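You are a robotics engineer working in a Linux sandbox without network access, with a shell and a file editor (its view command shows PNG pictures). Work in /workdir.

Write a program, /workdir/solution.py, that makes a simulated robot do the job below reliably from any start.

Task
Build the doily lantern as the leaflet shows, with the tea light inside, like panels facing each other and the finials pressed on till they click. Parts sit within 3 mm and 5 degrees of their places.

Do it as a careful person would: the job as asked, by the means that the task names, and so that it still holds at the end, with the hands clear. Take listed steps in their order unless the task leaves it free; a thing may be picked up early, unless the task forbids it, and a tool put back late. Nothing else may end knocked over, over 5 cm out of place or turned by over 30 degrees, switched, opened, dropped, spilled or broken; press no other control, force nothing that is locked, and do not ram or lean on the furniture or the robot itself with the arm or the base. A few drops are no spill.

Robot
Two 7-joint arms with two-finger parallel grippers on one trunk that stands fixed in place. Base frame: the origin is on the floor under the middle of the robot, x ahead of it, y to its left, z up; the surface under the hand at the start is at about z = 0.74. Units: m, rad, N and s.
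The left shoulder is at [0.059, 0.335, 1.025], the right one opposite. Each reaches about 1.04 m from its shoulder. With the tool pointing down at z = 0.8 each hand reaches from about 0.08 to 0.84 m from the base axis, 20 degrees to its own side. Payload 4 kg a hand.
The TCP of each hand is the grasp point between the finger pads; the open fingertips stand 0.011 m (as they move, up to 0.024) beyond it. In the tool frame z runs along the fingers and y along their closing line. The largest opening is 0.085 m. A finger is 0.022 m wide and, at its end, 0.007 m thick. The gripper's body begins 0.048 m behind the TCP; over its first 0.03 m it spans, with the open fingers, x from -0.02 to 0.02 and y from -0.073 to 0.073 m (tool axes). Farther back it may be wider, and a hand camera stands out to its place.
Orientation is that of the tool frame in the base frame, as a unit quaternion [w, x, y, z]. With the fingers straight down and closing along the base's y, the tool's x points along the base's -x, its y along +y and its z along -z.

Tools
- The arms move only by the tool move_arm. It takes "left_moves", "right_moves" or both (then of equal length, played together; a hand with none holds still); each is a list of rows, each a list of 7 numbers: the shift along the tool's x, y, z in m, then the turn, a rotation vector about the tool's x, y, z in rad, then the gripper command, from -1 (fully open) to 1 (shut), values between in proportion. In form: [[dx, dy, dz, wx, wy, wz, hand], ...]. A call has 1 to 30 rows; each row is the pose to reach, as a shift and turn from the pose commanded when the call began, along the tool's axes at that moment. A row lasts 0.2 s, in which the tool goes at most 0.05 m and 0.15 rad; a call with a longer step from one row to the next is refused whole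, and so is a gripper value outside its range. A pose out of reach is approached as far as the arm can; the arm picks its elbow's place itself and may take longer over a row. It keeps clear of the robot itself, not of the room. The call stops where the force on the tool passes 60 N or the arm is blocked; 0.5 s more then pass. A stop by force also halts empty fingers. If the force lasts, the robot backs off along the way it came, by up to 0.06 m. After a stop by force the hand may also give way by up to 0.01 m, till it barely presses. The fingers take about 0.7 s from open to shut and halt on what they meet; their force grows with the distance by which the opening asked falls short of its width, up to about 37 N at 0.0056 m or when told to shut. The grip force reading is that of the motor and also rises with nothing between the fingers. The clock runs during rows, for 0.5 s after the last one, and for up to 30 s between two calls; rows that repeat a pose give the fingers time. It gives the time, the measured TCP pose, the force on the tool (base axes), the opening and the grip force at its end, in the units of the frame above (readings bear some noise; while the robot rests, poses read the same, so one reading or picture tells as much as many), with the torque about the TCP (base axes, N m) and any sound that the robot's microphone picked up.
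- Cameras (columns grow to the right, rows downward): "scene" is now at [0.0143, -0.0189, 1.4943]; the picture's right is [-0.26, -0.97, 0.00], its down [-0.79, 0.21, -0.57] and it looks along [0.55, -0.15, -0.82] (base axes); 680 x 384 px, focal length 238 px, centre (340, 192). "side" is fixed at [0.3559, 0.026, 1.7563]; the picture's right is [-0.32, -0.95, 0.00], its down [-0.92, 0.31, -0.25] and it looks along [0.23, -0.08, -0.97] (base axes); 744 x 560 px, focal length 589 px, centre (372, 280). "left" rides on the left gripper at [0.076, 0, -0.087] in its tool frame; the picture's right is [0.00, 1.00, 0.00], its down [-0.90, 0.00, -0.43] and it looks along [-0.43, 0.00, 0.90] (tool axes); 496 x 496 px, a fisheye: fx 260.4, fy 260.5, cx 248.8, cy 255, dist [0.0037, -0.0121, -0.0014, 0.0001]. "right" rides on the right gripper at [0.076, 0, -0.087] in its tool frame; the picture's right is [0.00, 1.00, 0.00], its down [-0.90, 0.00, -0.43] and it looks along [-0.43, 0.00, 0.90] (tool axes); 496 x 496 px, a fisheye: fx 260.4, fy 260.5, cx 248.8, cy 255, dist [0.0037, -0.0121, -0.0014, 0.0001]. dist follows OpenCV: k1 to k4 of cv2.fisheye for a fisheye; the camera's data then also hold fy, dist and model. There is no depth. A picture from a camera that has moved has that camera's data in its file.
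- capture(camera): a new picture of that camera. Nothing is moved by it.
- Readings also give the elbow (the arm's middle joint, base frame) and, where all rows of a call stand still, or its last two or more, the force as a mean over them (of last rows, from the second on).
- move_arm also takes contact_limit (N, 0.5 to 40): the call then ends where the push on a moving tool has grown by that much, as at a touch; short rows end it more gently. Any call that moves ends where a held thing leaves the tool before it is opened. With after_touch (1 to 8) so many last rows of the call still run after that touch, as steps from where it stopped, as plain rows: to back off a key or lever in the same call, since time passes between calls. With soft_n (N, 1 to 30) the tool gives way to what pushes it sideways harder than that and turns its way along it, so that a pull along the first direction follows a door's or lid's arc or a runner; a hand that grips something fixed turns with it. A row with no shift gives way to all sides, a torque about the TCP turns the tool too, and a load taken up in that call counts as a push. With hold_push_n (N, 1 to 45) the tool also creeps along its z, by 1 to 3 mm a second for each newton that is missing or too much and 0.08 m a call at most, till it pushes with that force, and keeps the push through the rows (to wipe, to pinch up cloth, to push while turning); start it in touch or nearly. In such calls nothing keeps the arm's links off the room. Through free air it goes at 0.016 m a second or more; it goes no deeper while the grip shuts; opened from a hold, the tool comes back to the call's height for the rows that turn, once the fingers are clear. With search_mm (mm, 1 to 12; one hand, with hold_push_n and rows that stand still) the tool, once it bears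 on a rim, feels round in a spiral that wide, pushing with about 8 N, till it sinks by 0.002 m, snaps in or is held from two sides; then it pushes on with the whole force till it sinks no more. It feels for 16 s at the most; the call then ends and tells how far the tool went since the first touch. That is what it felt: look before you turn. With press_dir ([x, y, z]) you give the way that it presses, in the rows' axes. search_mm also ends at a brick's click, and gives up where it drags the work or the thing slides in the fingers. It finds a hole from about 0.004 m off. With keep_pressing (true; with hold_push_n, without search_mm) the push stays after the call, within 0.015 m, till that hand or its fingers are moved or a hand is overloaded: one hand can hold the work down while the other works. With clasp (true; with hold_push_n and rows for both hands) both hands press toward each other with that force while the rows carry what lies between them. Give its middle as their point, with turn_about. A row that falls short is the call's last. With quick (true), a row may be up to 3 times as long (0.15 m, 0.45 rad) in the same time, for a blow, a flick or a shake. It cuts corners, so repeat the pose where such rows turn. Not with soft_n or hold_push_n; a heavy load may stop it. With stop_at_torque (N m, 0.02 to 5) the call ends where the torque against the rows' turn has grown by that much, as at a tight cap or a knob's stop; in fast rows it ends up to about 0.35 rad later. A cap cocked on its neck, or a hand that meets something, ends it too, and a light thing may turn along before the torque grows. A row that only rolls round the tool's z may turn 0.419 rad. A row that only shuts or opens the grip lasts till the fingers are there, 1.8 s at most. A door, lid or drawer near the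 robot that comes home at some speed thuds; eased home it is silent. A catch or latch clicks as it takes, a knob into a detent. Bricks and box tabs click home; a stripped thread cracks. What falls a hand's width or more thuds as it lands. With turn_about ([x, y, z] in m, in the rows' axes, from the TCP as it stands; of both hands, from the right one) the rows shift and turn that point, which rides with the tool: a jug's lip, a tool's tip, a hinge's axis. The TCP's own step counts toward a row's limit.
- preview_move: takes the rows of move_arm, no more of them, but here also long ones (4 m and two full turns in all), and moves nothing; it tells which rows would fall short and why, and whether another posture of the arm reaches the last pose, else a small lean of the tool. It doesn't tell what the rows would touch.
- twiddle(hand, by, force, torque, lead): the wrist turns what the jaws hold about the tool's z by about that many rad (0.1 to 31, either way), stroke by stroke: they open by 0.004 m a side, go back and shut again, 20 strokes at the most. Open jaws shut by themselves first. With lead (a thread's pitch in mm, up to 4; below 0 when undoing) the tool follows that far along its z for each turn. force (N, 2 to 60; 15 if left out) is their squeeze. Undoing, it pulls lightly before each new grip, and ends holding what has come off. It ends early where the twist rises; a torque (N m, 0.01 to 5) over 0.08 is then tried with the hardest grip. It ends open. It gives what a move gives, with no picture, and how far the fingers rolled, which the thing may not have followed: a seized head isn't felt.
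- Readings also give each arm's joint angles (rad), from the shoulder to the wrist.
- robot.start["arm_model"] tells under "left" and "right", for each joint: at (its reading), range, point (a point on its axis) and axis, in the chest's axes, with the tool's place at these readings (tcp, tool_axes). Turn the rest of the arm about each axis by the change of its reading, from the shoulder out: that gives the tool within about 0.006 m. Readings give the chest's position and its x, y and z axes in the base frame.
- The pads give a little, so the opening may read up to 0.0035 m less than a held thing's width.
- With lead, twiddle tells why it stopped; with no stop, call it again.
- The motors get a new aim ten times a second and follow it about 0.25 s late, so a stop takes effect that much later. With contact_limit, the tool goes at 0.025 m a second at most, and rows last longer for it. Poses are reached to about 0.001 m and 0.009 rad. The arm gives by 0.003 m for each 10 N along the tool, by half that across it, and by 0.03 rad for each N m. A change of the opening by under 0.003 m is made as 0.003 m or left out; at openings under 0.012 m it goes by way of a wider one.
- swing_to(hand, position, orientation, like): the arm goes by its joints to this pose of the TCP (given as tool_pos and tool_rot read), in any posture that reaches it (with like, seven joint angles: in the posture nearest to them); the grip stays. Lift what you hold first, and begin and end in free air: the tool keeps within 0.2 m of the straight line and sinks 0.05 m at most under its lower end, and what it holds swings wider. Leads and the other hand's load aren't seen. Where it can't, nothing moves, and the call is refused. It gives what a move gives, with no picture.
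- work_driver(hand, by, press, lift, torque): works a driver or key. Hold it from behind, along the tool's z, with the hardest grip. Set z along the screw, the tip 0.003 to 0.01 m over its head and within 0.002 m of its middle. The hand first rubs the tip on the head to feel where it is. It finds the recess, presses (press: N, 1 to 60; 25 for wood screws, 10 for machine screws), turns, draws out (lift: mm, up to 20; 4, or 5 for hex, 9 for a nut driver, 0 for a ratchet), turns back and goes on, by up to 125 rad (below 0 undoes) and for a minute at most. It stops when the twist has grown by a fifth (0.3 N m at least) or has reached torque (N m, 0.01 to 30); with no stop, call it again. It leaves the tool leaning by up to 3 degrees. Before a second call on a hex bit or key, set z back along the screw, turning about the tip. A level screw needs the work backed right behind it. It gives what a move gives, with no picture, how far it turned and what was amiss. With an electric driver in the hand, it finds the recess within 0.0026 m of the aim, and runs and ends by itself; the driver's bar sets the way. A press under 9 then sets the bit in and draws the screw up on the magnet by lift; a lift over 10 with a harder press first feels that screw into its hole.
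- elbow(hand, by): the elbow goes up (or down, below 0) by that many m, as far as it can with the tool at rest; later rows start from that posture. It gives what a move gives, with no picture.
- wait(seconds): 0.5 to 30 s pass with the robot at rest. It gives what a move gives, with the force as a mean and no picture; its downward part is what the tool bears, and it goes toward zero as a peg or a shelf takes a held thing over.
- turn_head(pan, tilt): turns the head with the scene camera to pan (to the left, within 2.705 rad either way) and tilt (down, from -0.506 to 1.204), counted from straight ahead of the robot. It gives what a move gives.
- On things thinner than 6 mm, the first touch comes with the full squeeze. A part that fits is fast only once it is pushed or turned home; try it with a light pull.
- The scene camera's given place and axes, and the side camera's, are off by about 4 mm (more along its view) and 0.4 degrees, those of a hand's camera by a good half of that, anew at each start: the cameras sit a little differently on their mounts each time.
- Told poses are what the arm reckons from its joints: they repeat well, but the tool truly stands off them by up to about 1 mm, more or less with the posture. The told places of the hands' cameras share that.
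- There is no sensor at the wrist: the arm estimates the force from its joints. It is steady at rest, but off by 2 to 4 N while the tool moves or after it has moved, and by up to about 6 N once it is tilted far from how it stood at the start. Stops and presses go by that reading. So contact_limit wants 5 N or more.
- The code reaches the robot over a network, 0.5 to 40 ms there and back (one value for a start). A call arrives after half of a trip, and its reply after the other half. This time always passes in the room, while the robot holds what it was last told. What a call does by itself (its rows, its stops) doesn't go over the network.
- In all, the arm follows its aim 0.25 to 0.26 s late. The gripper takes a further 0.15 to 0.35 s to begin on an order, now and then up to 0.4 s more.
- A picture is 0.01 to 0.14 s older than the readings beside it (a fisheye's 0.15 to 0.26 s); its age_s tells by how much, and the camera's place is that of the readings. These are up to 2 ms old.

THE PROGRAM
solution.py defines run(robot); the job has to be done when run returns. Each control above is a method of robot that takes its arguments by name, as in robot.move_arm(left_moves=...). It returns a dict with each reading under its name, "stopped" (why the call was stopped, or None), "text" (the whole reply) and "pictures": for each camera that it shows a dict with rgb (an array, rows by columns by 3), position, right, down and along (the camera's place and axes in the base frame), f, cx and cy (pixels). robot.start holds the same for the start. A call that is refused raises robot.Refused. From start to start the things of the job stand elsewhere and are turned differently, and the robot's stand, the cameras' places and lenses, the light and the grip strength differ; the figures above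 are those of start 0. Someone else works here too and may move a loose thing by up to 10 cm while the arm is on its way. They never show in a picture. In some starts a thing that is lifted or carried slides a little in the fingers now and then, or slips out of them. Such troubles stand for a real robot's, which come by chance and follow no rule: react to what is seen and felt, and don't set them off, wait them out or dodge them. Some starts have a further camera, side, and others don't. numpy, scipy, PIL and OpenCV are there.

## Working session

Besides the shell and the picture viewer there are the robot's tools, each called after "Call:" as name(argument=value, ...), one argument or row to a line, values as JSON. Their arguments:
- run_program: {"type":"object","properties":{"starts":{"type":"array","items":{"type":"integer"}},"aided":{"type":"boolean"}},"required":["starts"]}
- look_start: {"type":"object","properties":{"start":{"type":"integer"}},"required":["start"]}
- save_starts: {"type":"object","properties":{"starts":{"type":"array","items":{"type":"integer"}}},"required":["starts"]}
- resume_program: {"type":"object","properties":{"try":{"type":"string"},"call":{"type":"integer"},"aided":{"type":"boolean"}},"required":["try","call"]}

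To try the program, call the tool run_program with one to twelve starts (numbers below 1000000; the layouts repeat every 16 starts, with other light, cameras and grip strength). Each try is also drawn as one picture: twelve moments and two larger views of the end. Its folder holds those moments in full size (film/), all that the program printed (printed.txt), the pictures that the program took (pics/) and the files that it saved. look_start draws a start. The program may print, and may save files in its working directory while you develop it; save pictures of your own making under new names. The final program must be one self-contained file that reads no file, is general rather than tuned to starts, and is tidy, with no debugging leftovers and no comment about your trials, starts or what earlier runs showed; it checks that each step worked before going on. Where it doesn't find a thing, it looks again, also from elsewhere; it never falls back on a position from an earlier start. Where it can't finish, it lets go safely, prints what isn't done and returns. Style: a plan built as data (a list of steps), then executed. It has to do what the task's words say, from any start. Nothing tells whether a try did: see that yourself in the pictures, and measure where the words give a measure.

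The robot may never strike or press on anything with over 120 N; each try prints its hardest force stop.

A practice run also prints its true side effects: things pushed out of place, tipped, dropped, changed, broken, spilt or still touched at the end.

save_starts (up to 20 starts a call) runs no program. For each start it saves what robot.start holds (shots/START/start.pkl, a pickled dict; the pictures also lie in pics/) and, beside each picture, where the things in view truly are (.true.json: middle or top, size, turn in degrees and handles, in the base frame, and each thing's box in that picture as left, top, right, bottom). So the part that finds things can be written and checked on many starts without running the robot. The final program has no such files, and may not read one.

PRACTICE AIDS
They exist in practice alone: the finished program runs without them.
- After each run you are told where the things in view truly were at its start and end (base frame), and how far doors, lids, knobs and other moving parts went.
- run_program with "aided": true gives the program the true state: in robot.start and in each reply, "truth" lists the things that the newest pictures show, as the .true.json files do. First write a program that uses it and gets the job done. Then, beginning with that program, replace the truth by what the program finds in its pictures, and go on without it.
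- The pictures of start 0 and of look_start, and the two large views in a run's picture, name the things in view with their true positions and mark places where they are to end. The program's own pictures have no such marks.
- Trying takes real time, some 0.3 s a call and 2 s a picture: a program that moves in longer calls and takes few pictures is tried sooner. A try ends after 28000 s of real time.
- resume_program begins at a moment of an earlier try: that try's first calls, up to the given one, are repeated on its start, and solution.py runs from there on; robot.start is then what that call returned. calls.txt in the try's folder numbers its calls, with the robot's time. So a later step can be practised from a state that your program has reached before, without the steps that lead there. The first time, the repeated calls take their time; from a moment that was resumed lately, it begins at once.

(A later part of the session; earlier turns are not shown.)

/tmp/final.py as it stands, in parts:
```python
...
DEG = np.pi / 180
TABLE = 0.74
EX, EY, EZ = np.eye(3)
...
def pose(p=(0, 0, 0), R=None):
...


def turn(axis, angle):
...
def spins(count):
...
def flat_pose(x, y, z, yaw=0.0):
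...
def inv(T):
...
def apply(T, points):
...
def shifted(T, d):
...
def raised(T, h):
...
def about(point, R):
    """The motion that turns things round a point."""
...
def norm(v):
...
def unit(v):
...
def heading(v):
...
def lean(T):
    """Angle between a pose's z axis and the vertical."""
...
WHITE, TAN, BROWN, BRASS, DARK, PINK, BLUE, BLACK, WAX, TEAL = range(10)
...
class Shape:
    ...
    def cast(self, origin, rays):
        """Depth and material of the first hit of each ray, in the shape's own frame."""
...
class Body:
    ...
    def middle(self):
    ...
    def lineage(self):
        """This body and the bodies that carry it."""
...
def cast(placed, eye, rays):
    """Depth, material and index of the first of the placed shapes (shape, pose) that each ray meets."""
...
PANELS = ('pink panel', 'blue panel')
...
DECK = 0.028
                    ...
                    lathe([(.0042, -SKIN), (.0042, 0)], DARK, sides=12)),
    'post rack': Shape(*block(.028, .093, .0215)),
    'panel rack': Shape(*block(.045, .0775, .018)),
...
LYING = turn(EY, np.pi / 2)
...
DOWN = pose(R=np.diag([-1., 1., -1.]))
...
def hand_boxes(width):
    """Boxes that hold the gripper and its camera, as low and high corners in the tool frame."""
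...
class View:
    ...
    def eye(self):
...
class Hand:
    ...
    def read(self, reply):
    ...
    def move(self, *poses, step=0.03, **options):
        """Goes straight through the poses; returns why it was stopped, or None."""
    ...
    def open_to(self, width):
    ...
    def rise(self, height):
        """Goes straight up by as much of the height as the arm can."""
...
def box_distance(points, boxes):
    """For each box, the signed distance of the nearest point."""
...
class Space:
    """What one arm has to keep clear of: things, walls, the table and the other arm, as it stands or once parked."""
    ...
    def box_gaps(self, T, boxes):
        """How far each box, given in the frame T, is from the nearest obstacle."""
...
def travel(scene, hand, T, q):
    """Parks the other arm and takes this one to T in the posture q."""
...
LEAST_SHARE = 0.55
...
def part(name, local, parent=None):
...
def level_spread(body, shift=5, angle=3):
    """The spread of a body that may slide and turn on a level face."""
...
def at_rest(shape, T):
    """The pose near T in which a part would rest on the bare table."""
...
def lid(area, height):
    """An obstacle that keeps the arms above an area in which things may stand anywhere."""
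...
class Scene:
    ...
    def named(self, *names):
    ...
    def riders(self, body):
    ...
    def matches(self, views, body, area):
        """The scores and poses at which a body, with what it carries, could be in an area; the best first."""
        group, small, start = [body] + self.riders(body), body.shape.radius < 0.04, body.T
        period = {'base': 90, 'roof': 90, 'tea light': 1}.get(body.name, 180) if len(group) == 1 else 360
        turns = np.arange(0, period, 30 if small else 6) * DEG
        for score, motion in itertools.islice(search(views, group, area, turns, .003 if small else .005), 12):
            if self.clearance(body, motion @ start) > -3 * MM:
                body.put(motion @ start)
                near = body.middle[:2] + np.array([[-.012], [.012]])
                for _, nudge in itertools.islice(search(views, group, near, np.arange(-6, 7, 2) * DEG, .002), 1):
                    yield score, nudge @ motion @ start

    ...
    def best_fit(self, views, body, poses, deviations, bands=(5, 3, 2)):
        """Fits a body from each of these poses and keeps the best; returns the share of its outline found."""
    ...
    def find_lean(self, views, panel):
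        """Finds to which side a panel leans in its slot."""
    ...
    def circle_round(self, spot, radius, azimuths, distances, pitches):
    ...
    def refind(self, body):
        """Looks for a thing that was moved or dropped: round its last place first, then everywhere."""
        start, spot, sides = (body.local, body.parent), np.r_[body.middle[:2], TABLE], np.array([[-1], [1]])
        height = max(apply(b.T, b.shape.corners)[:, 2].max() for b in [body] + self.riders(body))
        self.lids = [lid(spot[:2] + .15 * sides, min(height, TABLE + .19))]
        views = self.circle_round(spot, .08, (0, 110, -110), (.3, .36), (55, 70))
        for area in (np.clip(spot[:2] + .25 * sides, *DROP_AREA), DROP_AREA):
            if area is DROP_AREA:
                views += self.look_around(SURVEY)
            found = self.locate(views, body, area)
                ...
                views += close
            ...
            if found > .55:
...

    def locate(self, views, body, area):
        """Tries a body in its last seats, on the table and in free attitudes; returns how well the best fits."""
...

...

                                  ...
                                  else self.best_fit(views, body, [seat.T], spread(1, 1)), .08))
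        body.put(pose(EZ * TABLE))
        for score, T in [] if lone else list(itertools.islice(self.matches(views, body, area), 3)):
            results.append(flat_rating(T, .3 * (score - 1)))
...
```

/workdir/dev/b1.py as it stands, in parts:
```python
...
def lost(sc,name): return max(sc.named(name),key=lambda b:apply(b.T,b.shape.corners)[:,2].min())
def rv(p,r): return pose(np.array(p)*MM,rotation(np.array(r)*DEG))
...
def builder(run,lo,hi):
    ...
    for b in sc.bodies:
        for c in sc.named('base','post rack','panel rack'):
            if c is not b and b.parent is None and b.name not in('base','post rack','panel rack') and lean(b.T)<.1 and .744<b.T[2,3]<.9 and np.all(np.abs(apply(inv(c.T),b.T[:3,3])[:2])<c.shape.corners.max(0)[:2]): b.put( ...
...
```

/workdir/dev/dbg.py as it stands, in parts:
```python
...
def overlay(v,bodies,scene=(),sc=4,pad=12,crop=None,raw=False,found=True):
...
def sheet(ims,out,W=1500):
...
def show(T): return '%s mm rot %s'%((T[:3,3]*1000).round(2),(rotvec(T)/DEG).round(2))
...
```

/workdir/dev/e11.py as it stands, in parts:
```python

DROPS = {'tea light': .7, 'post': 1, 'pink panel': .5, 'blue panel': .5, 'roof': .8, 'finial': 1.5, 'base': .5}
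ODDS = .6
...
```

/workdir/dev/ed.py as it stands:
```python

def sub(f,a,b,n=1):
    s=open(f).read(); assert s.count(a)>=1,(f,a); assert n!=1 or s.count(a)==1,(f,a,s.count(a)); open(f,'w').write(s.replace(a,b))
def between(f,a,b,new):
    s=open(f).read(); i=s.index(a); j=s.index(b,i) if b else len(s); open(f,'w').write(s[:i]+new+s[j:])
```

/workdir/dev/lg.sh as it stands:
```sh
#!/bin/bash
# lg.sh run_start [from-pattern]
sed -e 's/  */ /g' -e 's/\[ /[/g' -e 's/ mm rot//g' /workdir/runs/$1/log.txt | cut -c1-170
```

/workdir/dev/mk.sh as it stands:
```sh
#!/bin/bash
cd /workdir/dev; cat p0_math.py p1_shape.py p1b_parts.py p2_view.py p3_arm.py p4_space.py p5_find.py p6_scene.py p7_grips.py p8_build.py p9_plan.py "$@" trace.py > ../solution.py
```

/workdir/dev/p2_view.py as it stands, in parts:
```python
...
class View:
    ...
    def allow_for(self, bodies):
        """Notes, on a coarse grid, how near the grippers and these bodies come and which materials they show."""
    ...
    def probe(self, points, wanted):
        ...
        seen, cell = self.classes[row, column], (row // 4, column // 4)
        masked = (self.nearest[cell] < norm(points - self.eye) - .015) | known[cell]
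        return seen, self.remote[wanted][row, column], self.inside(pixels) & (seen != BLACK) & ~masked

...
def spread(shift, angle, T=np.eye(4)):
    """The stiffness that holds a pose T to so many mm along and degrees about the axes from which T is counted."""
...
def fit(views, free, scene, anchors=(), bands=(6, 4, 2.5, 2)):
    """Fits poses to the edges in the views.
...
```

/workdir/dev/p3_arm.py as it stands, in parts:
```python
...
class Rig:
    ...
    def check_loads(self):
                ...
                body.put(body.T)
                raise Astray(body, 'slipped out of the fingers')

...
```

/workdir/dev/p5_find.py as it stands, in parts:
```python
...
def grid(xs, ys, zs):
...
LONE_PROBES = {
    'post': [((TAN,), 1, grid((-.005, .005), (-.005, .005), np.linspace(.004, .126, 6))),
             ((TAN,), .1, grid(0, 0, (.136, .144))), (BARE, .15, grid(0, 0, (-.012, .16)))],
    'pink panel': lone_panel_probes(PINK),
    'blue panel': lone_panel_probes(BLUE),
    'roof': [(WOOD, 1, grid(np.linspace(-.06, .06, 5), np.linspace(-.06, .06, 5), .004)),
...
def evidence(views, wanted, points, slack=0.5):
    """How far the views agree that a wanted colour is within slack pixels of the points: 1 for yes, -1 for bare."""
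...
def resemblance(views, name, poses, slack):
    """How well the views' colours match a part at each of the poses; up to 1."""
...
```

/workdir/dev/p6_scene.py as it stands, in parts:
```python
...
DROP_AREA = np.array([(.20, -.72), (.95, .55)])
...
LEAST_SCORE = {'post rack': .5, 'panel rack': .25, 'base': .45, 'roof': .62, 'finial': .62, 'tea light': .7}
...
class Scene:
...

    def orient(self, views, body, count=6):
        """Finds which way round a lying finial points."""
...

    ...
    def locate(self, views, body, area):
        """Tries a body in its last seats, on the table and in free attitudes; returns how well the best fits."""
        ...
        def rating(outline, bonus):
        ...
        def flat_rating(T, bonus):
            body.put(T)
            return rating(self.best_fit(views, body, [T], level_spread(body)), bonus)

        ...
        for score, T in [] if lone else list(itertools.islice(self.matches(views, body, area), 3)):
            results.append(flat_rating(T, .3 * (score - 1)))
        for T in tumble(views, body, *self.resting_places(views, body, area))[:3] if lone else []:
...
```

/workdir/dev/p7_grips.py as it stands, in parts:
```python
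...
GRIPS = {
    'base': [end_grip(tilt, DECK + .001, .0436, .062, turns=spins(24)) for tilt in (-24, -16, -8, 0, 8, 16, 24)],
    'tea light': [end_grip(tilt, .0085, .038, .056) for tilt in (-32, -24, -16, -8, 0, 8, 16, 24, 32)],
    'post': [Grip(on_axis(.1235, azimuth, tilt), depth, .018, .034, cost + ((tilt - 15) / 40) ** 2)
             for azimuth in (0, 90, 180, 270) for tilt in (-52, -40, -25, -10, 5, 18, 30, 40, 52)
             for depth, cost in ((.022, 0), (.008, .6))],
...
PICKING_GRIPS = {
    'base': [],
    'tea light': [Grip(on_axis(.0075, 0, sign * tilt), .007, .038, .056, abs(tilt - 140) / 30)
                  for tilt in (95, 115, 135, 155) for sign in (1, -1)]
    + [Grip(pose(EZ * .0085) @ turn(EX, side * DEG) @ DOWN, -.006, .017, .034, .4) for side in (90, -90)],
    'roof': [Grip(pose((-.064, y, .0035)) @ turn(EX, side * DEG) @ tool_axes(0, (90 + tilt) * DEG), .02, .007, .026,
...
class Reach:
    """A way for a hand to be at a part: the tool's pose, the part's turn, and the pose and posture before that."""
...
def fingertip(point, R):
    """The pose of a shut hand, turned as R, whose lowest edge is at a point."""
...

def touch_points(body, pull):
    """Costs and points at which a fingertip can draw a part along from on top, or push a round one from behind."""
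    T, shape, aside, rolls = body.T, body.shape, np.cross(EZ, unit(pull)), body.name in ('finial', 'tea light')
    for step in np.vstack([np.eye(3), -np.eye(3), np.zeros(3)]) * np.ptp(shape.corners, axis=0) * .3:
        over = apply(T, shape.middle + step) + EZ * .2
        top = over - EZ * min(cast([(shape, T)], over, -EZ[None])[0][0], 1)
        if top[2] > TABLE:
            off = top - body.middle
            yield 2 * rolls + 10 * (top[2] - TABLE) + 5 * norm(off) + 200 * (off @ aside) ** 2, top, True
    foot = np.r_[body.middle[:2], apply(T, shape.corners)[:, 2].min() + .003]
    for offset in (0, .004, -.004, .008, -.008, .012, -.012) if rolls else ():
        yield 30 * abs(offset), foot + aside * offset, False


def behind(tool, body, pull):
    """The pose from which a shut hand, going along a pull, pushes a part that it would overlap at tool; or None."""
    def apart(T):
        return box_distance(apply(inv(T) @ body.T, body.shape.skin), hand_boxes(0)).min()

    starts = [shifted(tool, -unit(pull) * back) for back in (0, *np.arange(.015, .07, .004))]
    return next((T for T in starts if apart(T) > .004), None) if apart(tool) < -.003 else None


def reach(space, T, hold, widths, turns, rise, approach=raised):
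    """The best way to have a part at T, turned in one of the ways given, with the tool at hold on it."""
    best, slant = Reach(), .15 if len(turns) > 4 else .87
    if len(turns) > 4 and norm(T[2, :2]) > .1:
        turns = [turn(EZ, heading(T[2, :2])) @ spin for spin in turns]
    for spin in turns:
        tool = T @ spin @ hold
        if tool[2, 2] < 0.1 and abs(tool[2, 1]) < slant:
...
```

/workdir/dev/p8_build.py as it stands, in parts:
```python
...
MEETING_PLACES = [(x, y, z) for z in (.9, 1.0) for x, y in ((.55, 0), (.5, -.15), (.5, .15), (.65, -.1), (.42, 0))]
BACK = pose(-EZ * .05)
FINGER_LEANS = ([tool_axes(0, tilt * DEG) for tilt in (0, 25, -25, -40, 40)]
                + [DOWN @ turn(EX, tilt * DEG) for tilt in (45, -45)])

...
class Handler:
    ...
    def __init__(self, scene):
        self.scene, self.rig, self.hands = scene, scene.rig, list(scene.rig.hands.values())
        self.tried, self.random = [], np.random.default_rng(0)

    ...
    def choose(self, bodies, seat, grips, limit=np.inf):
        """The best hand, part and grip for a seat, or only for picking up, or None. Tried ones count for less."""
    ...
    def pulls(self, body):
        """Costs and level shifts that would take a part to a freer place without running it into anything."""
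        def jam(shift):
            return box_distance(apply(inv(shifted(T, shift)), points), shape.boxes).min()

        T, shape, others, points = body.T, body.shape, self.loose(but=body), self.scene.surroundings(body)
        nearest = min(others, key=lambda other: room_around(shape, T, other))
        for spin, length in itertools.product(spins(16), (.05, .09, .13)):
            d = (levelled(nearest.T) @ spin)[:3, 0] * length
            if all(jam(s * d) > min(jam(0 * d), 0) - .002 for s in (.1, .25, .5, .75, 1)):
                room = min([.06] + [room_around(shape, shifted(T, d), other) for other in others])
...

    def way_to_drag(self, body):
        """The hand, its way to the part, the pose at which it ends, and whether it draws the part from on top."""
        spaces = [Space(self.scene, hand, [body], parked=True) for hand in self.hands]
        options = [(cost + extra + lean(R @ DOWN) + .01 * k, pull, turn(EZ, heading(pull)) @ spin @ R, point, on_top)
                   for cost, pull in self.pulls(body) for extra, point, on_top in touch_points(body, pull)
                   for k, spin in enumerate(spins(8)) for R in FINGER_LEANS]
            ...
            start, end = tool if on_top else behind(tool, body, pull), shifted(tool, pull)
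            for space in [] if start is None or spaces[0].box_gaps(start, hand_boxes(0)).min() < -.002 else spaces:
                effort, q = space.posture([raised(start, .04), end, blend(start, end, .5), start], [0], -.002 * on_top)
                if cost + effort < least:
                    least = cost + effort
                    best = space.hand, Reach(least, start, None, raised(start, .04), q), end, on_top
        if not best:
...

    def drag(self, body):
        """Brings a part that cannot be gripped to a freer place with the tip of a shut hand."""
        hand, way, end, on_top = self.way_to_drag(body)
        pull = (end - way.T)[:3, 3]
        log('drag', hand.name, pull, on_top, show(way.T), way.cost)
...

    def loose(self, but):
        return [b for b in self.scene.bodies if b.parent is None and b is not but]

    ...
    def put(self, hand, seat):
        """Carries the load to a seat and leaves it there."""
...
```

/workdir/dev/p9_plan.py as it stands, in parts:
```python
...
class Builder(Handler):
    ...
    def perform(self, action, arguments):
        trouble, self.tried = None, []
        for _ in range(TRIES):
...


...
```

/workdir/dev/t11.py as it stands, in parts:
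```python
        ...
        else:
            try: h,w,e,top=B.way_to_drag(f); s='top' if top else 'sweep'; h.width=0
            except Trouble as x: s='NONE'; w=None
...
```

```bash
cd /workdir/dev; export OMP_NUM_THREADS=1; cat > /tmp/ed3.py <<'E'
exec(open('ed.py').read())
sub('p2_view.py',"""        masked = (self.nearest[cell] < norm(points - self.eye) - .015) | known[cell]
""","""        masked = (self.nearest[cell] < norm(points - self.eye) - .015) | known[cell] & (seen != WHITE)
""")
E
cp p2_view.py /tmp/p2_old.py
cat > /tmp/t.py <<'E'
exec(open('/workdir/dev/b1.py').read())
B,vs=builder('027_start3',102,111); sc=B.scene; b=sc.named('tea light')[0]; b.put(b.T)
for v in vs: v.allow_for([x for x in sc.bodies+sc.screens if x is not b])
T=pose((.465,-.182,.768))
for w,_,p in LONE_PROBES['tea light']: print(w,[evidence([v],w,apply(T,p),2).round(1).tolist() for v in vs])
print(resemblance(vs,'tea light',T[None],2),resemblance(vs,'tea light',T[None],10), sc.best_fit(vs,b,[T],spread(4,6),(6,4,2.5,2)),show(b.T),resemblance(vs,'tea light',b.T[None],2))
B,vs=builder('027_start1',601,610); sc=B.scene; b=sc.named('panel rack')[0]; R=sc.riders(b); print([(r.name,show(r.local)) for r in R])
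T=flat_pose(.439,.147,TABLE,135.7*DEG); b.put(T)
t=fit(vs,{b:level_spread(b)},sc.bodies,R,(5,3,2)); print([t[x].round() for x in [b]+R],show(b.T))
for r in R: print(sc.find_lean(vs,r),show(r.local))
t=fit(vs,{b:level_spread(b)},sc.bodies,R,(5,3,2)); print([t[x].round() for x in [b]+R],show(b.T))
E
python /tmp/t.py
```

```text
(8,) [[-0.1, 0.5, -0.3, -0.3, -0.3, -0.3, -0.3, 1.0, 0.0, 0.0, 1.0, -0.3, -0.3, -0.3, 0.0, 0.0], [-1.0, -0.5, 0.3, -0.3, -0.3, -0.3, -0.3, -0.8, 0.5, 1.0, -0.3, -0.3, -0.3, -0.3, -0.3, -0.6], [-1.0, 0.0, -0.3, -0.3, -0.3, 1.0, -0.3, -0.1, 0.3, -1.0, -0.3, -0.3, -0.3, -0.3, -0.3, -0.1]]
(0,) [[0.0, 0.0, 0.0, 0.0, 0.0, 0.0, 0.0, 0.0], [0.0, 0.0, 0.0, 0.0, 0.0, 0.0, 0.0, 0.0], [0.0, 0.0, 0.0, 0.0, 0.0, 0.0, 0.0, 0.0]]
(1, 3) [[-1.0, -1.0], [-1.0, -0.3], [-1.0, -0.3]]
[-0.1412] [0.2088] 0.345758982240925 [ 463.96 -180.74  765.31] mm rot [-1.69 -1.83  0.3 ] [-0.1125]
[('pink panel', '[  0.79 -19.37   5.42] mm rot [-0.3   0.03  0.06]'), ('blue panel', '[ 0.52 18.36  5.68] mm rot [-3.63 -0.08 -0.13]'), ('blue panel', '[ 0.49 56.45  5.56] mm rot [-3.63 -0.11 -0.68]')]
[array([121., 255.]), array([159., 425.]), array([129., 306.]), array([117., 341.])] [439.12 146.92 740.14] mm rot [  0.     0.   135.71]
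0.38277168583793936 [  0.11 -19.17   5.38] mm rot [-0.26 -0.04  0.64]
0.5941413252286897 [ 0.09 19.1   5.75] mm rot [-0.24 -0.01  0.27]
0.6266822293889276 [ 0.59 56.99  5.69] mm rot [-0.25  0.01 -0.1 ]
[array([125., 266.]), array([169., 432.]), array([229., 376.]), array([213., 337.])] [438.98 146.81 740.33] mm rot [  0.05   0.07 135.86]
```

```bash
cd /workdir/dev; export OMP_NUM_THREADS=1; cat >> /tmp/t.py <<'E'
ims=[overlay(v,[b]+R,sc.bodies,sc=3) for v in vs]
B,vs=builder('027_start3',102,111); sc=B.scene; b=sc.named('tea light')[0]; b.put(b.T)
for v in vs: v.allow_for([x for x in sc.bodies+sc.screens if x is not b])
P=np.array([pose(p) for p in grid(np.arange(.45,.51,.002),np.arange(-.21,-.15,.002),.768)])
r=resemblance(vs,'tea light',P,2); T=P[r.argmax()]; print(r.max(),T[:3,3],sc.best_fit(vs,b,[T],spread(4,6),(6,4,2.5,2)),show(b.T))
for w,_,p in LONE_PROBES['tea light']: print(w,[evidence([v],w,apply(b.T,p),2).round(1).tolist() for v in vs])
ims+=[overlay(v,[b],sc.bodies,sc=4,pad=25) for v in vs]
sheet(ims,'/tmp/a.png')
E
python /tmp/t.py | tail -4
```

```text
0.29481126434948973 [ 0.482 -0.182  0.768] 0.8016085518765923 [ 481.07 -180.6   769.27] mm rot [ 0.73 -0.61 -0.25]
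(8,) [[-1.0, 1.0, 1.0, 1.0, 1.0, 0.5, 0.3, 0.5, 1.0, 0.5, 0.0, 0.5, 1.0, 0.0, 0.0, 0.5], [0.0, 0.0, -0.4, -0.1, -0.1, 0.0, 1.0, 0.0, 0.0, 0.0, 0.5, 1.0, 1.0, 1.0, 1.0, 1.0], [0.0, 0.5, 0.5, 1.0, -1.0, 0.0, -1.0, 0.0, -1.0, 1.0, 1.0, 0.3, 0.5, 0.5, 0.3, 1.0]]
(0,) [[1.0, 0.0, 0.0, 0.0, 0.0, 0.0, 0.0, 0.0], [0.0, 0.0, 0.0, 0.0, 0.0, 0.0, 0.0, 0.0], [0.0, 0.0, 0.0, 0.0, 0.0, 0.0, 0.0, 0.0]]
(1, 3) [[1.0, 1.0], [1.0, 1.0], [1.0, 1.0]]
```

View /tmp/a.png

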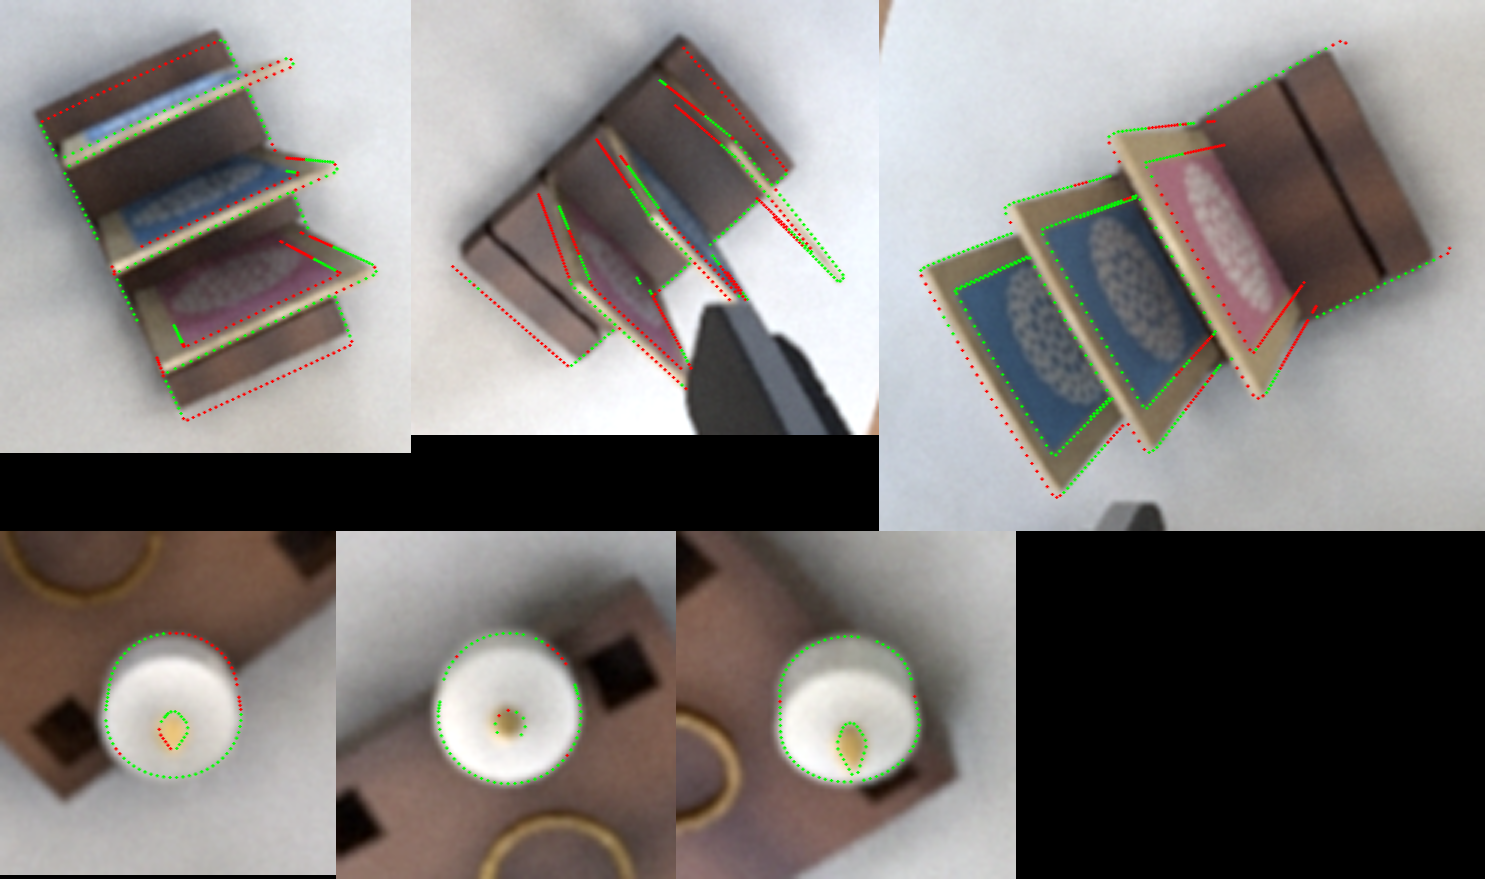

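```bash
cd /workdir/dev; export OMP_NUM_THREADS=1; python /tmp/ed3.py; cat > /tmp/ed4.py <<'E'
exec(open('ed.py').read())
sub('p6_scene.py','''    def orient(self, views, body, count=6):''','''    def level_fit(self, views, body):
        """Fits a thing that rests on the table, with what it carries; returns the share of the outlines found."""
        riders = self.riders(body)
        if body.name == 'panel rack':
            fit(views, {body: level_spread(body)}, self.bodies)
            for panel in riders:
                self.find_lean(views, panel)
        return self.best_fit(views, body, [body.T], level_spread(body))

    def orient(self, views, body, count=6):''')
sub('p6_scene.py',"return rating(self.best_fit(views, body, [T], level_spread(body)), bonus)","return rating(self.level_fit(views, body), bonus)")
sub('p6_scene.py',"results.append(flat_rating(T, .3 * (score - 1)))","results.append(flat_rating(T, .3 * min(score - LEAST_SCORE[body.name] - .2, 0)))")
E
python /tmp/ed4.py
cat > /tmp/t.py <<'E'
exec(open('/workdir/dev/b1.py').read())
def log(*a):
    if a[0]=='refound' or 'rack' in b.name: print(*a)
B,vs=builder('027_start3',102,111); sc=B.scene; b=sc.named('tea light')[0]; b.put(b.T); t=time.time()
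sc.locate(vs,b,np.clip(np.array([.463,-.171])+.25*np.array([[-1],[1]]),*DROP_AREA)); print(time.time()-t)
B,vs=builder('027_start1',601,610); sc=B.scene; b=sc.named('panel rack')[0]; t=time.time()
sc.locate(vs,b,np.clip(b.middle[:2]+.25*np.array([[-1],[1]]),*DROP_AREA)); print(time.time()-t)
E
python /tmp/t.py
```

```text
refound tea light [ 0.4809 -0.1809  0.7879] [ 481.04 -180.46  769.39] mm rot [ 0.74 -1.47 84.52] 0.72
2.9853339195251465
  match 0.76 0.76 0.00 None [435.03 142.53 740.33] mm rot [  0.06  -0.01 136.01]
  match 0.48 0.48 -0.13 None [381.35  87.04 740.27] mm rot [  0.05   0.   -43.91]
refound panel rack [0.435  0.1425 0.7493] [435.03 142.53 740.33] mm rot [  0.06  -0.01 136.01] 0.76
2.21872615814209
```

```bash
cd /workdir/dev; export OMP_NUM_THREADS=1; cat > /tmp/ed5.py <<'E'
exec(open('ed.py').read())
sub('p6_scene.py',"""        period = {'base': 90, 'roof': 90, 'tea light': 1}.get(body.name, 180) if len(group) == 1 else 360
        turns = np.arange(0, period, 30 if small else 6) * DEG
""","""        half_period = {'base': 45, 'roof': 45, 'tea light': 1}.get(body.name, 90)
        turns = np.arange(-half_period, half_period, 30 if small else 6) * DEG
""")
sub('p6_scene.py',"        body.put(pose(EZ * TABLE))\n","        body.put(flat_pose(0, 0, TABLE, heading(body.T[:, 0])))\n")
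sub('p6_scene.py',"""        self.lids = [lid(spot[:2] + .15 * sides, min(height, TABLE + .19))]
        views = self.circle_round(spot, .08, (0, 110, -110), (.3, .36), (55, 70))
""","""        self.lids = [lid(spot[:2] + .15 * sides, min(height, TABLE + min(DECK + 2 * body.shape.radius, .19)))]
        views = self.circle_round(spot, .08, (0, 110, -110), (.3, .36), (55, 70))
        for other in self.named('base', 'post rack', 'panel rack'):
            if other not in body.lineage() and not other.held and norm(other.middle - spot) < .2:
                self.review(views, other)
""")
sub('p6_scene.py','''    def locate(self, views, body, area):''','''    def review(self, views, body):
        """Brings the place of a large thing up to date, as it may have been pushed along with a part."""
        start = body.local
        if self.level_fit(views, body) < LEAST_SHARE:
            body.local = start
            if self.locate(views, body, body.middle[:2] + np.array([[-.16], [.16]])) < LEAST_SHARE:
                body.local = start
        log('  review', body.name, show(inv(start) @ body.local))

    def locate(self, views, body, area):''')
between('p7_grips.py','def touch_points(body, pull):','def reach(space','''def touch_points(body, pull):
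    """Costs and points at which a fingertip can draw a part along from on top, or push it from behind.

    Pushing suits what rolls, and what rests on another thing that would be drawn along with it.
    """
    T, shape, aside = body.T, body.shape, np.cross(EZ, unit(pull))
    raised_by = body.middle[2] - apply(at_rest(shape, T), shape.middle)[2]
    reluctance = 2 if body.name in ('finial', 'tea light') else 1.2 * (raised_by > .004)
    for step in np.vstack([np.eye(3), -np.eye(3), np.zeros(3)]) * np.ptp(shape.corners, axis=0) * .3:
        over = apply(T, shape.middle + step) + EZ * .2
        top = over - EZ * min(cast([(shape, T)], over, -EZ[None])[0][0], 1)
        if top[2] > TABLE:
            off = top - body.middle
            yield reluctance + 10 * (top[2] - TABLE) + 5 * norm(off) + 200 * (off @ aside) ** 2, top, True
    foot = np.r_[body.middle[:2], max(apply(T, shape.corners)[:, 2].min(), TABLE)]
    foot[2] += .001 if body.name in PANELS else .003
    for offset in (0, .004, -.004, .008, -.008, .012, -.012):
        yield .6 * (reluctance == 0) + 30 * abs(offset), foot + aside * offset, False


def behind(tool, body, pull):
    """The pose from which a shut hand, going along a pull, pushes a part that it would overlap at tool; or None."""
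    def apart(T):
        return box_distance(apply(inv(T) @ body.T, body.shape.skin), hand_boxes(0)).min()

    starts = (shifted(tool, -unit(pull) * back) for back in np.arange(.015, body.shape.radius + .05, .004))
    return next((T for T in starts if apart(T) > .004), None) if apart(tool) < -.002 else None


''')
sub('p8_build.py',"""        options = [(cost + extra + lean(R @ DOWN) + .01 * k, pull, turn(EZ, heading(pull)) @ spin @ R, point, on_top)
                   for""","""        options = [(cost + extra + lean(R @ DOWN) + .01 * k + .6 * self.vain_drags.count(on_top),
                    pull, turn(EZ, heading(pull)) @ spin @ R, point, on_top)
                   for""")
sub('p8_build.py',"self.tried, self.random = [], np.random.default_rng(0)","self.tried, self.vain_drags, self.random = [], [], np.random.default_rng(0)")
sub('p9_plan.py',"trouble, self.tried = None, []","trouble, self.tried, self.vain_drags = None, [], []")
between('p8_build.py',"        pull = (end - way.T)[:3, 3]","    def loose(self",'''        pull, start = (end - way.T)[:3, 3], body.middle
        log('drag', hand.name, pull, on_top, show(way.T), way.cost)
        hand.open_to(0)
        travel(self.scene, hand, way.before, way.q)
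        hand.move(raised(way.T, .006), step=.005, contact_limit=8)
        if on_top:
            hand.move(raised(way.T, -.012), step=.002, contact_limit=6)
            hand.move(hand.aim, hand.aim, hand.aim, shifted(hand.aim, pull), step=.005, hold_push_n=7,
                      press_dir=[float(v) for v in -hand.aim[2, :3]])
        else:
            hand.move(raised(way.T, -.004 if body.name in PANELS else 0), step=.001, contact_limit=5)
            log('  down', show(inv(way.T) @ hand.T), hand.force)
            hand.move(raised(hand.aim, .0007), shifted(hand.aim, pull + EZ * .0007), step=.003, contact_limit=8)
        log('  dragged', (hand.T - way.T)[:3, 3], hand.force)
        body.put(shifted(body.T, (hand.T - way.T)[:3, 3] * (1, 1, 0)))
        hand.rise(.06)
        self.scene.refind(body)
        if norm(body.middle - start) < .015:
            self.vain_drags.append(on_top)

''')
E
python /tmp/ed5.py; python final.py
cat > /tmp/t.py <<'E'
exec(open('/workdir/dev/b1.py').read())
def log(*a):
    if a[0] in('refound','  review'): print(*a)
B,vs=builder('027_start1',503,514); sc=B.scene; t=time.time()
for n in('base','panel rack','post rack'): sc.review(vs,sc.named(n)[0]); print(time.time()-t)
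B,vs=builder('027_start1',403,416); sc=B.scene; b=lost(sc,'pink panel'); b.put(b.T)
for n in('base','panel rack','post rack'): sc.review(vs,sc.named(n)[0])
sc.locate(vs,b,np.clip(b.middle[:2]+.25*np.array([[-1],[1]]),*DROP_AREA))
t=time.time(); h,w,e,top=B.way_to_drag(b); print(h.name,top,show(w.T),(e-w.T)[:3,3],w.cost,time.time()-t)
B,vs=builder('027_start12',493,502); sc=B.scene; b=lost(sc,'finial'); b.put(pose((.486,-.130,.7759))@LYING@pose(-b.shape.middle))
print(sc.best_fit(vs,b,[b.T,about(b.middle,turn(EZ,np.pi))@b.T],spread(2,4)),show(b.T),b.middle)
c=B.choose([b],None,GRIPS['finial']+PICKING_GRIPS['finial']); print(c and (c[0].name,(GRIPS['finial']+PICKING_GRIPS['finial']).index(c[2])))
t=time.time(); h,w,e,top=B.way_to_drag(b); print(h.name,top,show(w.T),(e-w.T)[:3,3],w.cost,time.time()-t)
E
python /tmp/t.py
```

```text
2388 lines
no docstring: []
  review base [-0.78 -0.38  0.55] mm rot [-0.04  0.03 -0.01]
0.2583317756652832
refound panel rack [0.4299 0.1885 0.749 ] [429.9  188.51 740.03] mm rot [ -0.01   0.04 170.22] 0.82
  review panel rack [110.44 -51.41  -0.39] mm rot [ 0.06  0.05 -2.59]
2.6421797275543213
refound post rack [0.734  0.1879 0.7508] [733.95 187.86 740.01] mm rot [  0.03  -0.05 159.99] 0.00
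  review post rack [0. 0. 0.] mm rot [0. 0. 0.]
2.935830593109131
  review base [-1.07 -0.07  0.19] mm rot [-0.07 -0.05  0.14]
  review panel rack [-0.36  0.14  0.11] mm rot [-0.    0.03 -0.47]
  review post rack [-1.77  1.63 -0.09] mm rot [-0.01 -0.01  0.03]
refound pink panel [0.4758 0.0262 0.7541] [529.6   17.29 754.52] mm rot [-61.95 -71.04  49.16] 0.86
right True [443.58  31.55 779.63] mm rot [109.77 142.65   0.  ] [-0.1124  0.0653  0.    ] 2.14292449487993 180.44425868988037
0.559990262000056 [ 495.47 -131.1   774.65] mm rot [ 126.36    3.07 -125.19] [ 0.4846 -0.1316  0.7746]
None
right True [ 484.82 -143.41  806.34] mm rot [-104.14  104.06   37.9 ] [ 0.092  -0.0918  0.    ] 3.600161911916868 55.12076759338379
```

```bash
cd /workdir/dev; export OMP_NUM_THREADS=1; cat > /tmp/t.py <<'E'
exec(open('/workdir/dev/b1.py').read())
import collections
def log(*a): pass
B,vs=builder('027_start1',403,416); sc=B.scene; b=lost(sc,'pink panel'); b.put(rv([529.6,17.29,754.52],[-61.95,-71.04,49.16]))
print(apply(b.T,b.shape.corners[:8]).round(3)[::1][[0,1,4,5]]); print(apply(sc.named('panel rack')[0].T,grid((-.045,.045),(-.0775,.0775),0)).round(3), sc.base.T[:3,3])
P=list(B.pulls(b)); print([(round(c,2),d[:2].round(2).tolist()) for c,d in P])
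sp=Space(sc,B.hands[1],[b],parked=True); C=collections.Counter(); t=time.time()
for c,pull in P[:6]:
  for extra,point,top in touch_points(b,pull):
    if top: continue
    for spin in spins(8):
      for R in FINGER_LEANS:
        tool=fingertip(point,turn(EZ,heading(pull))@spin@R); s=behind(tool,b,pull)
        if s is None: C['nobehind']+=1; continue
        g=[sp.box_gaps(T,hand_boxes(0)) for T in(s,shifted(tool,pull))]
        C['start %d'%g[0].argmin() if g[0].min()<0 else 'end %d'%g[1].argmin() if g[1].min()<0 else 'ok']+=1
print(C,time.time()-t)
E
python /tmp/t.py
```

```text
[[ 0.523 -0.022  0.744]
 [ 0.416 -0.004  0.743]
 [ 0.536  0.055  0.768]
 [ 0.428  0.073  0.767]]
[[0.587 0.195 0.74 ]
 [0.568 0.041 0.74 ]
 [0.498 0.206 0.74 ]
 [0.479 0.052 0.74 ]] [ 0.4557 -0.0909  0.7408]
[(np.float64(0.52), [-0.05, 0.01]), (np.float64(0.43), [-0.09, 0.01]), (np.float64(0.56), [-0.13, 0.02]), (np.float64(0.38), [-0.05, -0.01]), (np.float64(0.74), [-0.09, -0.02]), (np.float64(0.87), [-0.13, -0.03]), (np.float64(0.57), [-0.04, -0.03]), (np.float64(0.87), [-0.07, -0.06]), (np.float64(0.94), [-0.1, -0.08]), (np.float64(0.69), [-0.02, -0.04]), (np.float64(0.8), [-0.04, -0.08]), (np.float64(0.77), [-0.06, -0.11]), (np.float64(0.7), [-0.01, -0.05]), (np.float64(0.62), [-0.01, -0.09]), (np.float64(0.8), [-0.02, -0.13]), (np.float64(0.57), [0.01, -0.05]), (np.float64(0.73), [0.02, -0.09]), (np.float64(0.73), [0.03, -0.13]), (np.float64(0.5), [0.03, -0.04]), (np.float64(0.67), [0.06, -0.07]), (np.float64(0.5), [0.08, -0.1]), (np.float64(0.34), [0.04, -0.02]), (np.float64(0.58), [0.08, -0.04]), (np.float64(0.36), [0.11, -0.06]), (np.float64(0.48), [0.05, -0.01]), (np.float64(0.54), [0.09, -0.01]), (np.float64(0.73), [0.13, -0.02]), (np.float64(0.77), [0.05, 0.01]), (np.float64(0.92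), [0.09, 0.02]), (np.float64(0.93), [0.13, 0.03]), (np.float64(0.84), [0.04, 0.03]), (np.float64(0.96), [0.07, 0.06]), (np.float64(1.12), [0.1, 0.08]), (np.float64(0.88), [0.02, 0.04]), (np.float64(1.07), [0.04, 0.08]), (np.float64(1.27), [0.06, 0.11]), (np.float64(0.89), [0.01, 0.05]), (np.float64(1.18), [0.01, 0.09]), (np.float64(1.45), [0.02, 0.13]), (np.float64(0.85), [-0.01, 0.05]), (np.float64(0.98), [-0.02, 0.09]), (np.float64(1.07), [-0.03, 0.13]), (np.float64(0.72), [-0.03, 0.04]), (np.float64(0.65), [-0.06, 0.07]), (np.float64(0.64), [-0.08, 0.1]), (np.float64(0.64), [-0.04, 0.02]), (np.float64(0.39), [-0.08, 0.04]), (np.float64(0.36), [-0.11, 0.06])]
Counter({'start 8': 519, 'start 10': 519, 'start 9': 477, 'nobehind': 171, 'start 12': 108, 'start 1': 90, 'end 10': 86, 'start 5': 84, 'start 7': 66, 'start 3': 57, 'start 11': 42, 'end 14': 36, 'end 8': 22, 'end 12': 22, 'start 4': 18, 'start 14': 9, 'start 0': 9, 'ok': 5, 'start 13': 3, 'end 11': 3, 'start 2': 3, 'start 6': 3}) 26.652705907821655
```

```bash
cd /workdir/dev; export OMP_NUM_THREADS=1; cat > /tmp/ed6.py <<'E'
exec(open('ed.py').read())
between('p8_build.py',"        def jam(shift):","        nearest = min(others",'''        def jam(shift):
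            skin = apply(shifted(T, shift), shape.skin)
            return min(box_distance(apply(inv(b.T), skin), b.shape.boxes - (.02 * EZ, 0 * EZ)).min()
                       for b in self.scene.bodies + self.scene.screens if body not in b.lineage())

        T, shape, others = body.T, body.shape, self.loose(but=body)
        deepest = min(jam(np.zeros(3)), 0) - .002
''')
sub('p8_build.py',"jam(s * d) > min(jam(0 * d), 0) - .002 for","jam(s * d) > deepest for")
sub('p8_build.py',"""        options = [(cost + extra + lean(R @ DOWN) + .01 * k + .6 * self.vain_drags.count(on_top),
                    pull, turn(EZ, heading(pull)) @ spin @ R, point, on_top)
                   for cost, pull in self.pulls(body) for extra, point, on_top in touch_points(body, pull)
""","""        touches = [(cost + extra + sum(norm(point + pull / 3 - vain) < .015 for vain in self.vain_drags),
                    pull, point, on_top)
                   for cost, pull in self.pulls(body) for extra, point, on_top in touch_points(body, pull)]
        options = [(cost + lean(R @ DOWN) + .01 * k, pull, turn(EZ, heading(pull)) @ spin @ R, point, on_top)
                   for cost, pull, point, on_top in touches
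""")
sub('p8_build.py',"""            for space in [] if start is None or spaces[0].box_gaps(start, hand_boxes(0)).min() < -.002 else spaces:
""","""            if start is None or any(spaces[0].box_gaps(T, hand_boxes(0)).min() < -.002 for T in (start, end)):
                continue
            for space in spaces:
""")
sub('p8_build.py',"best = space.hand, Reach(least, start, None, raised(start, .04), q), end, on_top","best = space.hand, Reach(least, start, None, raised(start, .04), q), end, on_top, point + pull / 3")
sub('p8_build.py','"""The hand, its way to the part, the pose at which it ends, and whether it draws the part from on top."""','"""The hand, its way to the part, the pose at which it ends, whether it works from on top, and where."""')
sub('p8_build.py',"hand, way, end, on_top = self.way_to_drag(body)","hand, way, end, on_top, spot = self.way_to_drag(body)")
sub('p8_build.py',"self.vain_drags.append(on_top)","self.vain_drags.append(spot)")
sub('p7_grips.py',"""    raised_by = body.middle[2] - apply(at_rest(shape, T), shape.middle)[2]
    reluctance = 2 if body.name in ('finial', 'tea light') else 1.2 * (raised_by > .004)
""","""    propped = body.middle[2] > apply(at_rest(shape, T), shape.middle)[2] + .004
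    reluctance = 2 if body.name in ('finial', 'tea light') else .6 * propped
""")
sub('p7_grips.py',"""            yield reluctance + 10 * (top[2] - TABLE) + 5 * norm(off) + 200 * (off @ aside) ** 2, top, True""","""            cost = 10 * (top[2] - TABLE) + (25 if propped else 5) * norm(off) + 200 * (off @ aside) ** 2
            yield reluctance + cost, top, True""")
sub('t11.py',"h,w,e,top=B.way_to_drag(f)","h,w,e,top,_=B.way_to_drag(f)")
E
python /tmp/ed6.py; python final.py
cat > /tmp/t.py <<'E'
exec(open('/workdir/dev/b1.py').read())
def log(*a): pass
B,vs=builder('027_start1',403,416); sc=B.scene; b=lost(sc,'pink panel'); b.put(rv([529.6,17.29,754.52],[-61.95,-71.04,49.16]))
P=list(B.pulls(b)); print([(round(float(c),2),d[:2].round(2).tolist()) for c,d in P])
for k in range(3):
    t=time.time(); h,w,e,top,s=B.way_to_drag(b); print(h.name,top,show(w.T),(e-w.T)[:3,3],w.cost,time.time()-t); B.vain_drags.append(s)
E
python /tmp/t.py; timeout 400 python t11.py 1 2 3
```

```text
2396 lines
no docstring: []
[(0.52, [-0.05, 0.01]), (0.43, [-0.09, 0.01]), (0.56, [-0.13, 0.02]), (0.39, [0.05, -0.01]), (0.6, [0.09, -0.01]), (0.72, [0.13, -0.02]), (0.59, [-0.04, 0.02]), (0.46, [-0.08, 0.04]), (0.35, [-0.11, 0.06])]
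right True [469.7   29.38 781.22] mm rot [154.97 -41.07  56.4 ] [-0.1129  0.0644  0.    ] 2.249980464818349 38.57607626914978
right True [443.58  31.55 779.63] mm rot [135.   119.05   0.  ] [-0.0893  0.0113  0.    ] 2.240813622469764 39.37854313850403
right True [464.21  27.38 778.03] mm rot [106.08  93.54  38.75] [-0.0893  0.0113  0.    ] 2.3102897318258173 38.16162586212158
1 [ 0.46 -0.09] s0 y90 g0 sweep | s1 y-90 g12 grip25 | s2 y11 g12 grip3 | s3 y90 g0 sweep | 64s
2 [ 0.45 -0.01] s0 y-90 g12 grip25 | s1 y-67 g0 sweep | s2 y-90 g5 grip25 | s3 y-91 g0 sweep | 60s
3 [ 0.42 -0.15] s0 y90 g12 grip27 | s1 y37 g0 sweep | s2 y-90 g0 sweep | s3 y90 g5 grip27 | 63s
```

```bash
cd /workdir/dev; export OMP_NUM_THREADS=1; cat > /tmp/ed7.py <<'E'
exec(open('ed.py').read())
sub('p8_build.py',"b.shape.boxes - (.02 * EZ, 0 * EZ)).min()","b.shape.boxes + MARGINS).min()")
sub('p8_build.py',"BACK = pose(-EZ * .05)\n","BACK = pose(-EZ * .05)\nMARGINS = np.array([(-.004, -.004, -.02), (.004, .004, 0)])\n")
E
python /tmp/ed7.py; python /tmp/t.py; for s in 6 7 12 13; do echo == $s; ./lg.sh 027_start$s | grep -E "INJECT|TROUBLE" | sed 's/TROUBLE the//; s/out of the fingers//' | tail -9 | cut -c1-60 | tr '\n' ';'; echo; done
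```

```text
[(0.52, [-0.05, 0.01]), (0.43, [-0.09, 0.01]), (0.56, [-0.13, 0.02]), (0.39, [0.05, -0.01]), (0.6, [0.09, -0.01]), (0.72, [0.13, -0.02])]
right True [443.58  31.55 779.63] mm rot [135.   119.05   0.  ] [-0.0893  0.0113  0.    ] 2.286835023437715 26.558809280395508
right True [464.21  27.38 778.03] mm rot [106.08  93.54  38.75] [-0.0893  0.0113  0.    ] 2.212496270449533 26.919350385665894
right True [464.21  27.38 778.03] mm rot [106.08  93.54  38.75] [ 0.0496 -0.0063  0.    ] 2.4745069626066107 24.16319966316223
== 6
[37 18s] INJECT drop base [0.405 -0.002 0.794];[40 18s]  base slipped ;[69 29s]  base slipped ;[145 44s] INJECT drop post [0.512 -0.02 0.973];[148 44s]  post slipped ;[580 98s] INJECT drop finial [0.525 -0.107 0.941];[583 98s]  finial slipped ;[608 104s] INJECT drop finial [0.541 0.005 0.899];[611 104s]  finial slipped ;
== 7
[129 38s]  post slipped ;[241 54s]  post slipped ;[346 71s]  pink panel slipped ;[376 78s]  pink panel slipped ;[556 106s]  finial slipped ;[603 128s]  finial is not where it was;[634 137s] INJECT drop finial [0.598 -0.024 0.786];[637 137s]  finial slipped ;[751 156s]  finial is not where it was;
== 12
[717 294s]  finial is not where it was;[886 635s] TROUBLE no finial can be brought to its place;[936 878s]  finial cannot be reached;[937 963s]  finial cannot be reached;[937 1048s]  finial cannot be reached;[937 1128s]  finial cannot be reached;[937 1217s]  finial cannot be reached;[937 1309s]  finial cannot be reached;[937 1401s]  finial cannot be reached;
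== 13
[457 95s]  blue panel slipped ;[570 115s] INJECT drop finial [0.494 -0.101 0.96 ];[573 115s]  finial slipped ;[616 123s] INJECT drop finial [0.455 -0.151 0.887];[619 123s]  finial slipped ;[634 131s]  finial lies another way round;[642 132s]  finial was in the way of the fingers;[692 215s]  finial lies another way round;[787 229s]  finial is not where it was;
```

```bash
cd /workdir/dev; cat > e11.py <<'E'

DROPS = {'tea light': .9, 'post': .7, 'pink panel': 1, 'blue panel': .7, 'roof': 1.3, 'finial': .8, 'base': .3}
ODDS = .8
SALT = 12
FLIP = ('roof',)
E
./mk.sh e11.py drop.py; python -c "import ast;ast.parse(open('../solution.py').read())"; mkdir -p bak6; cp p*.py bak6/
```

```text
(no output)
```

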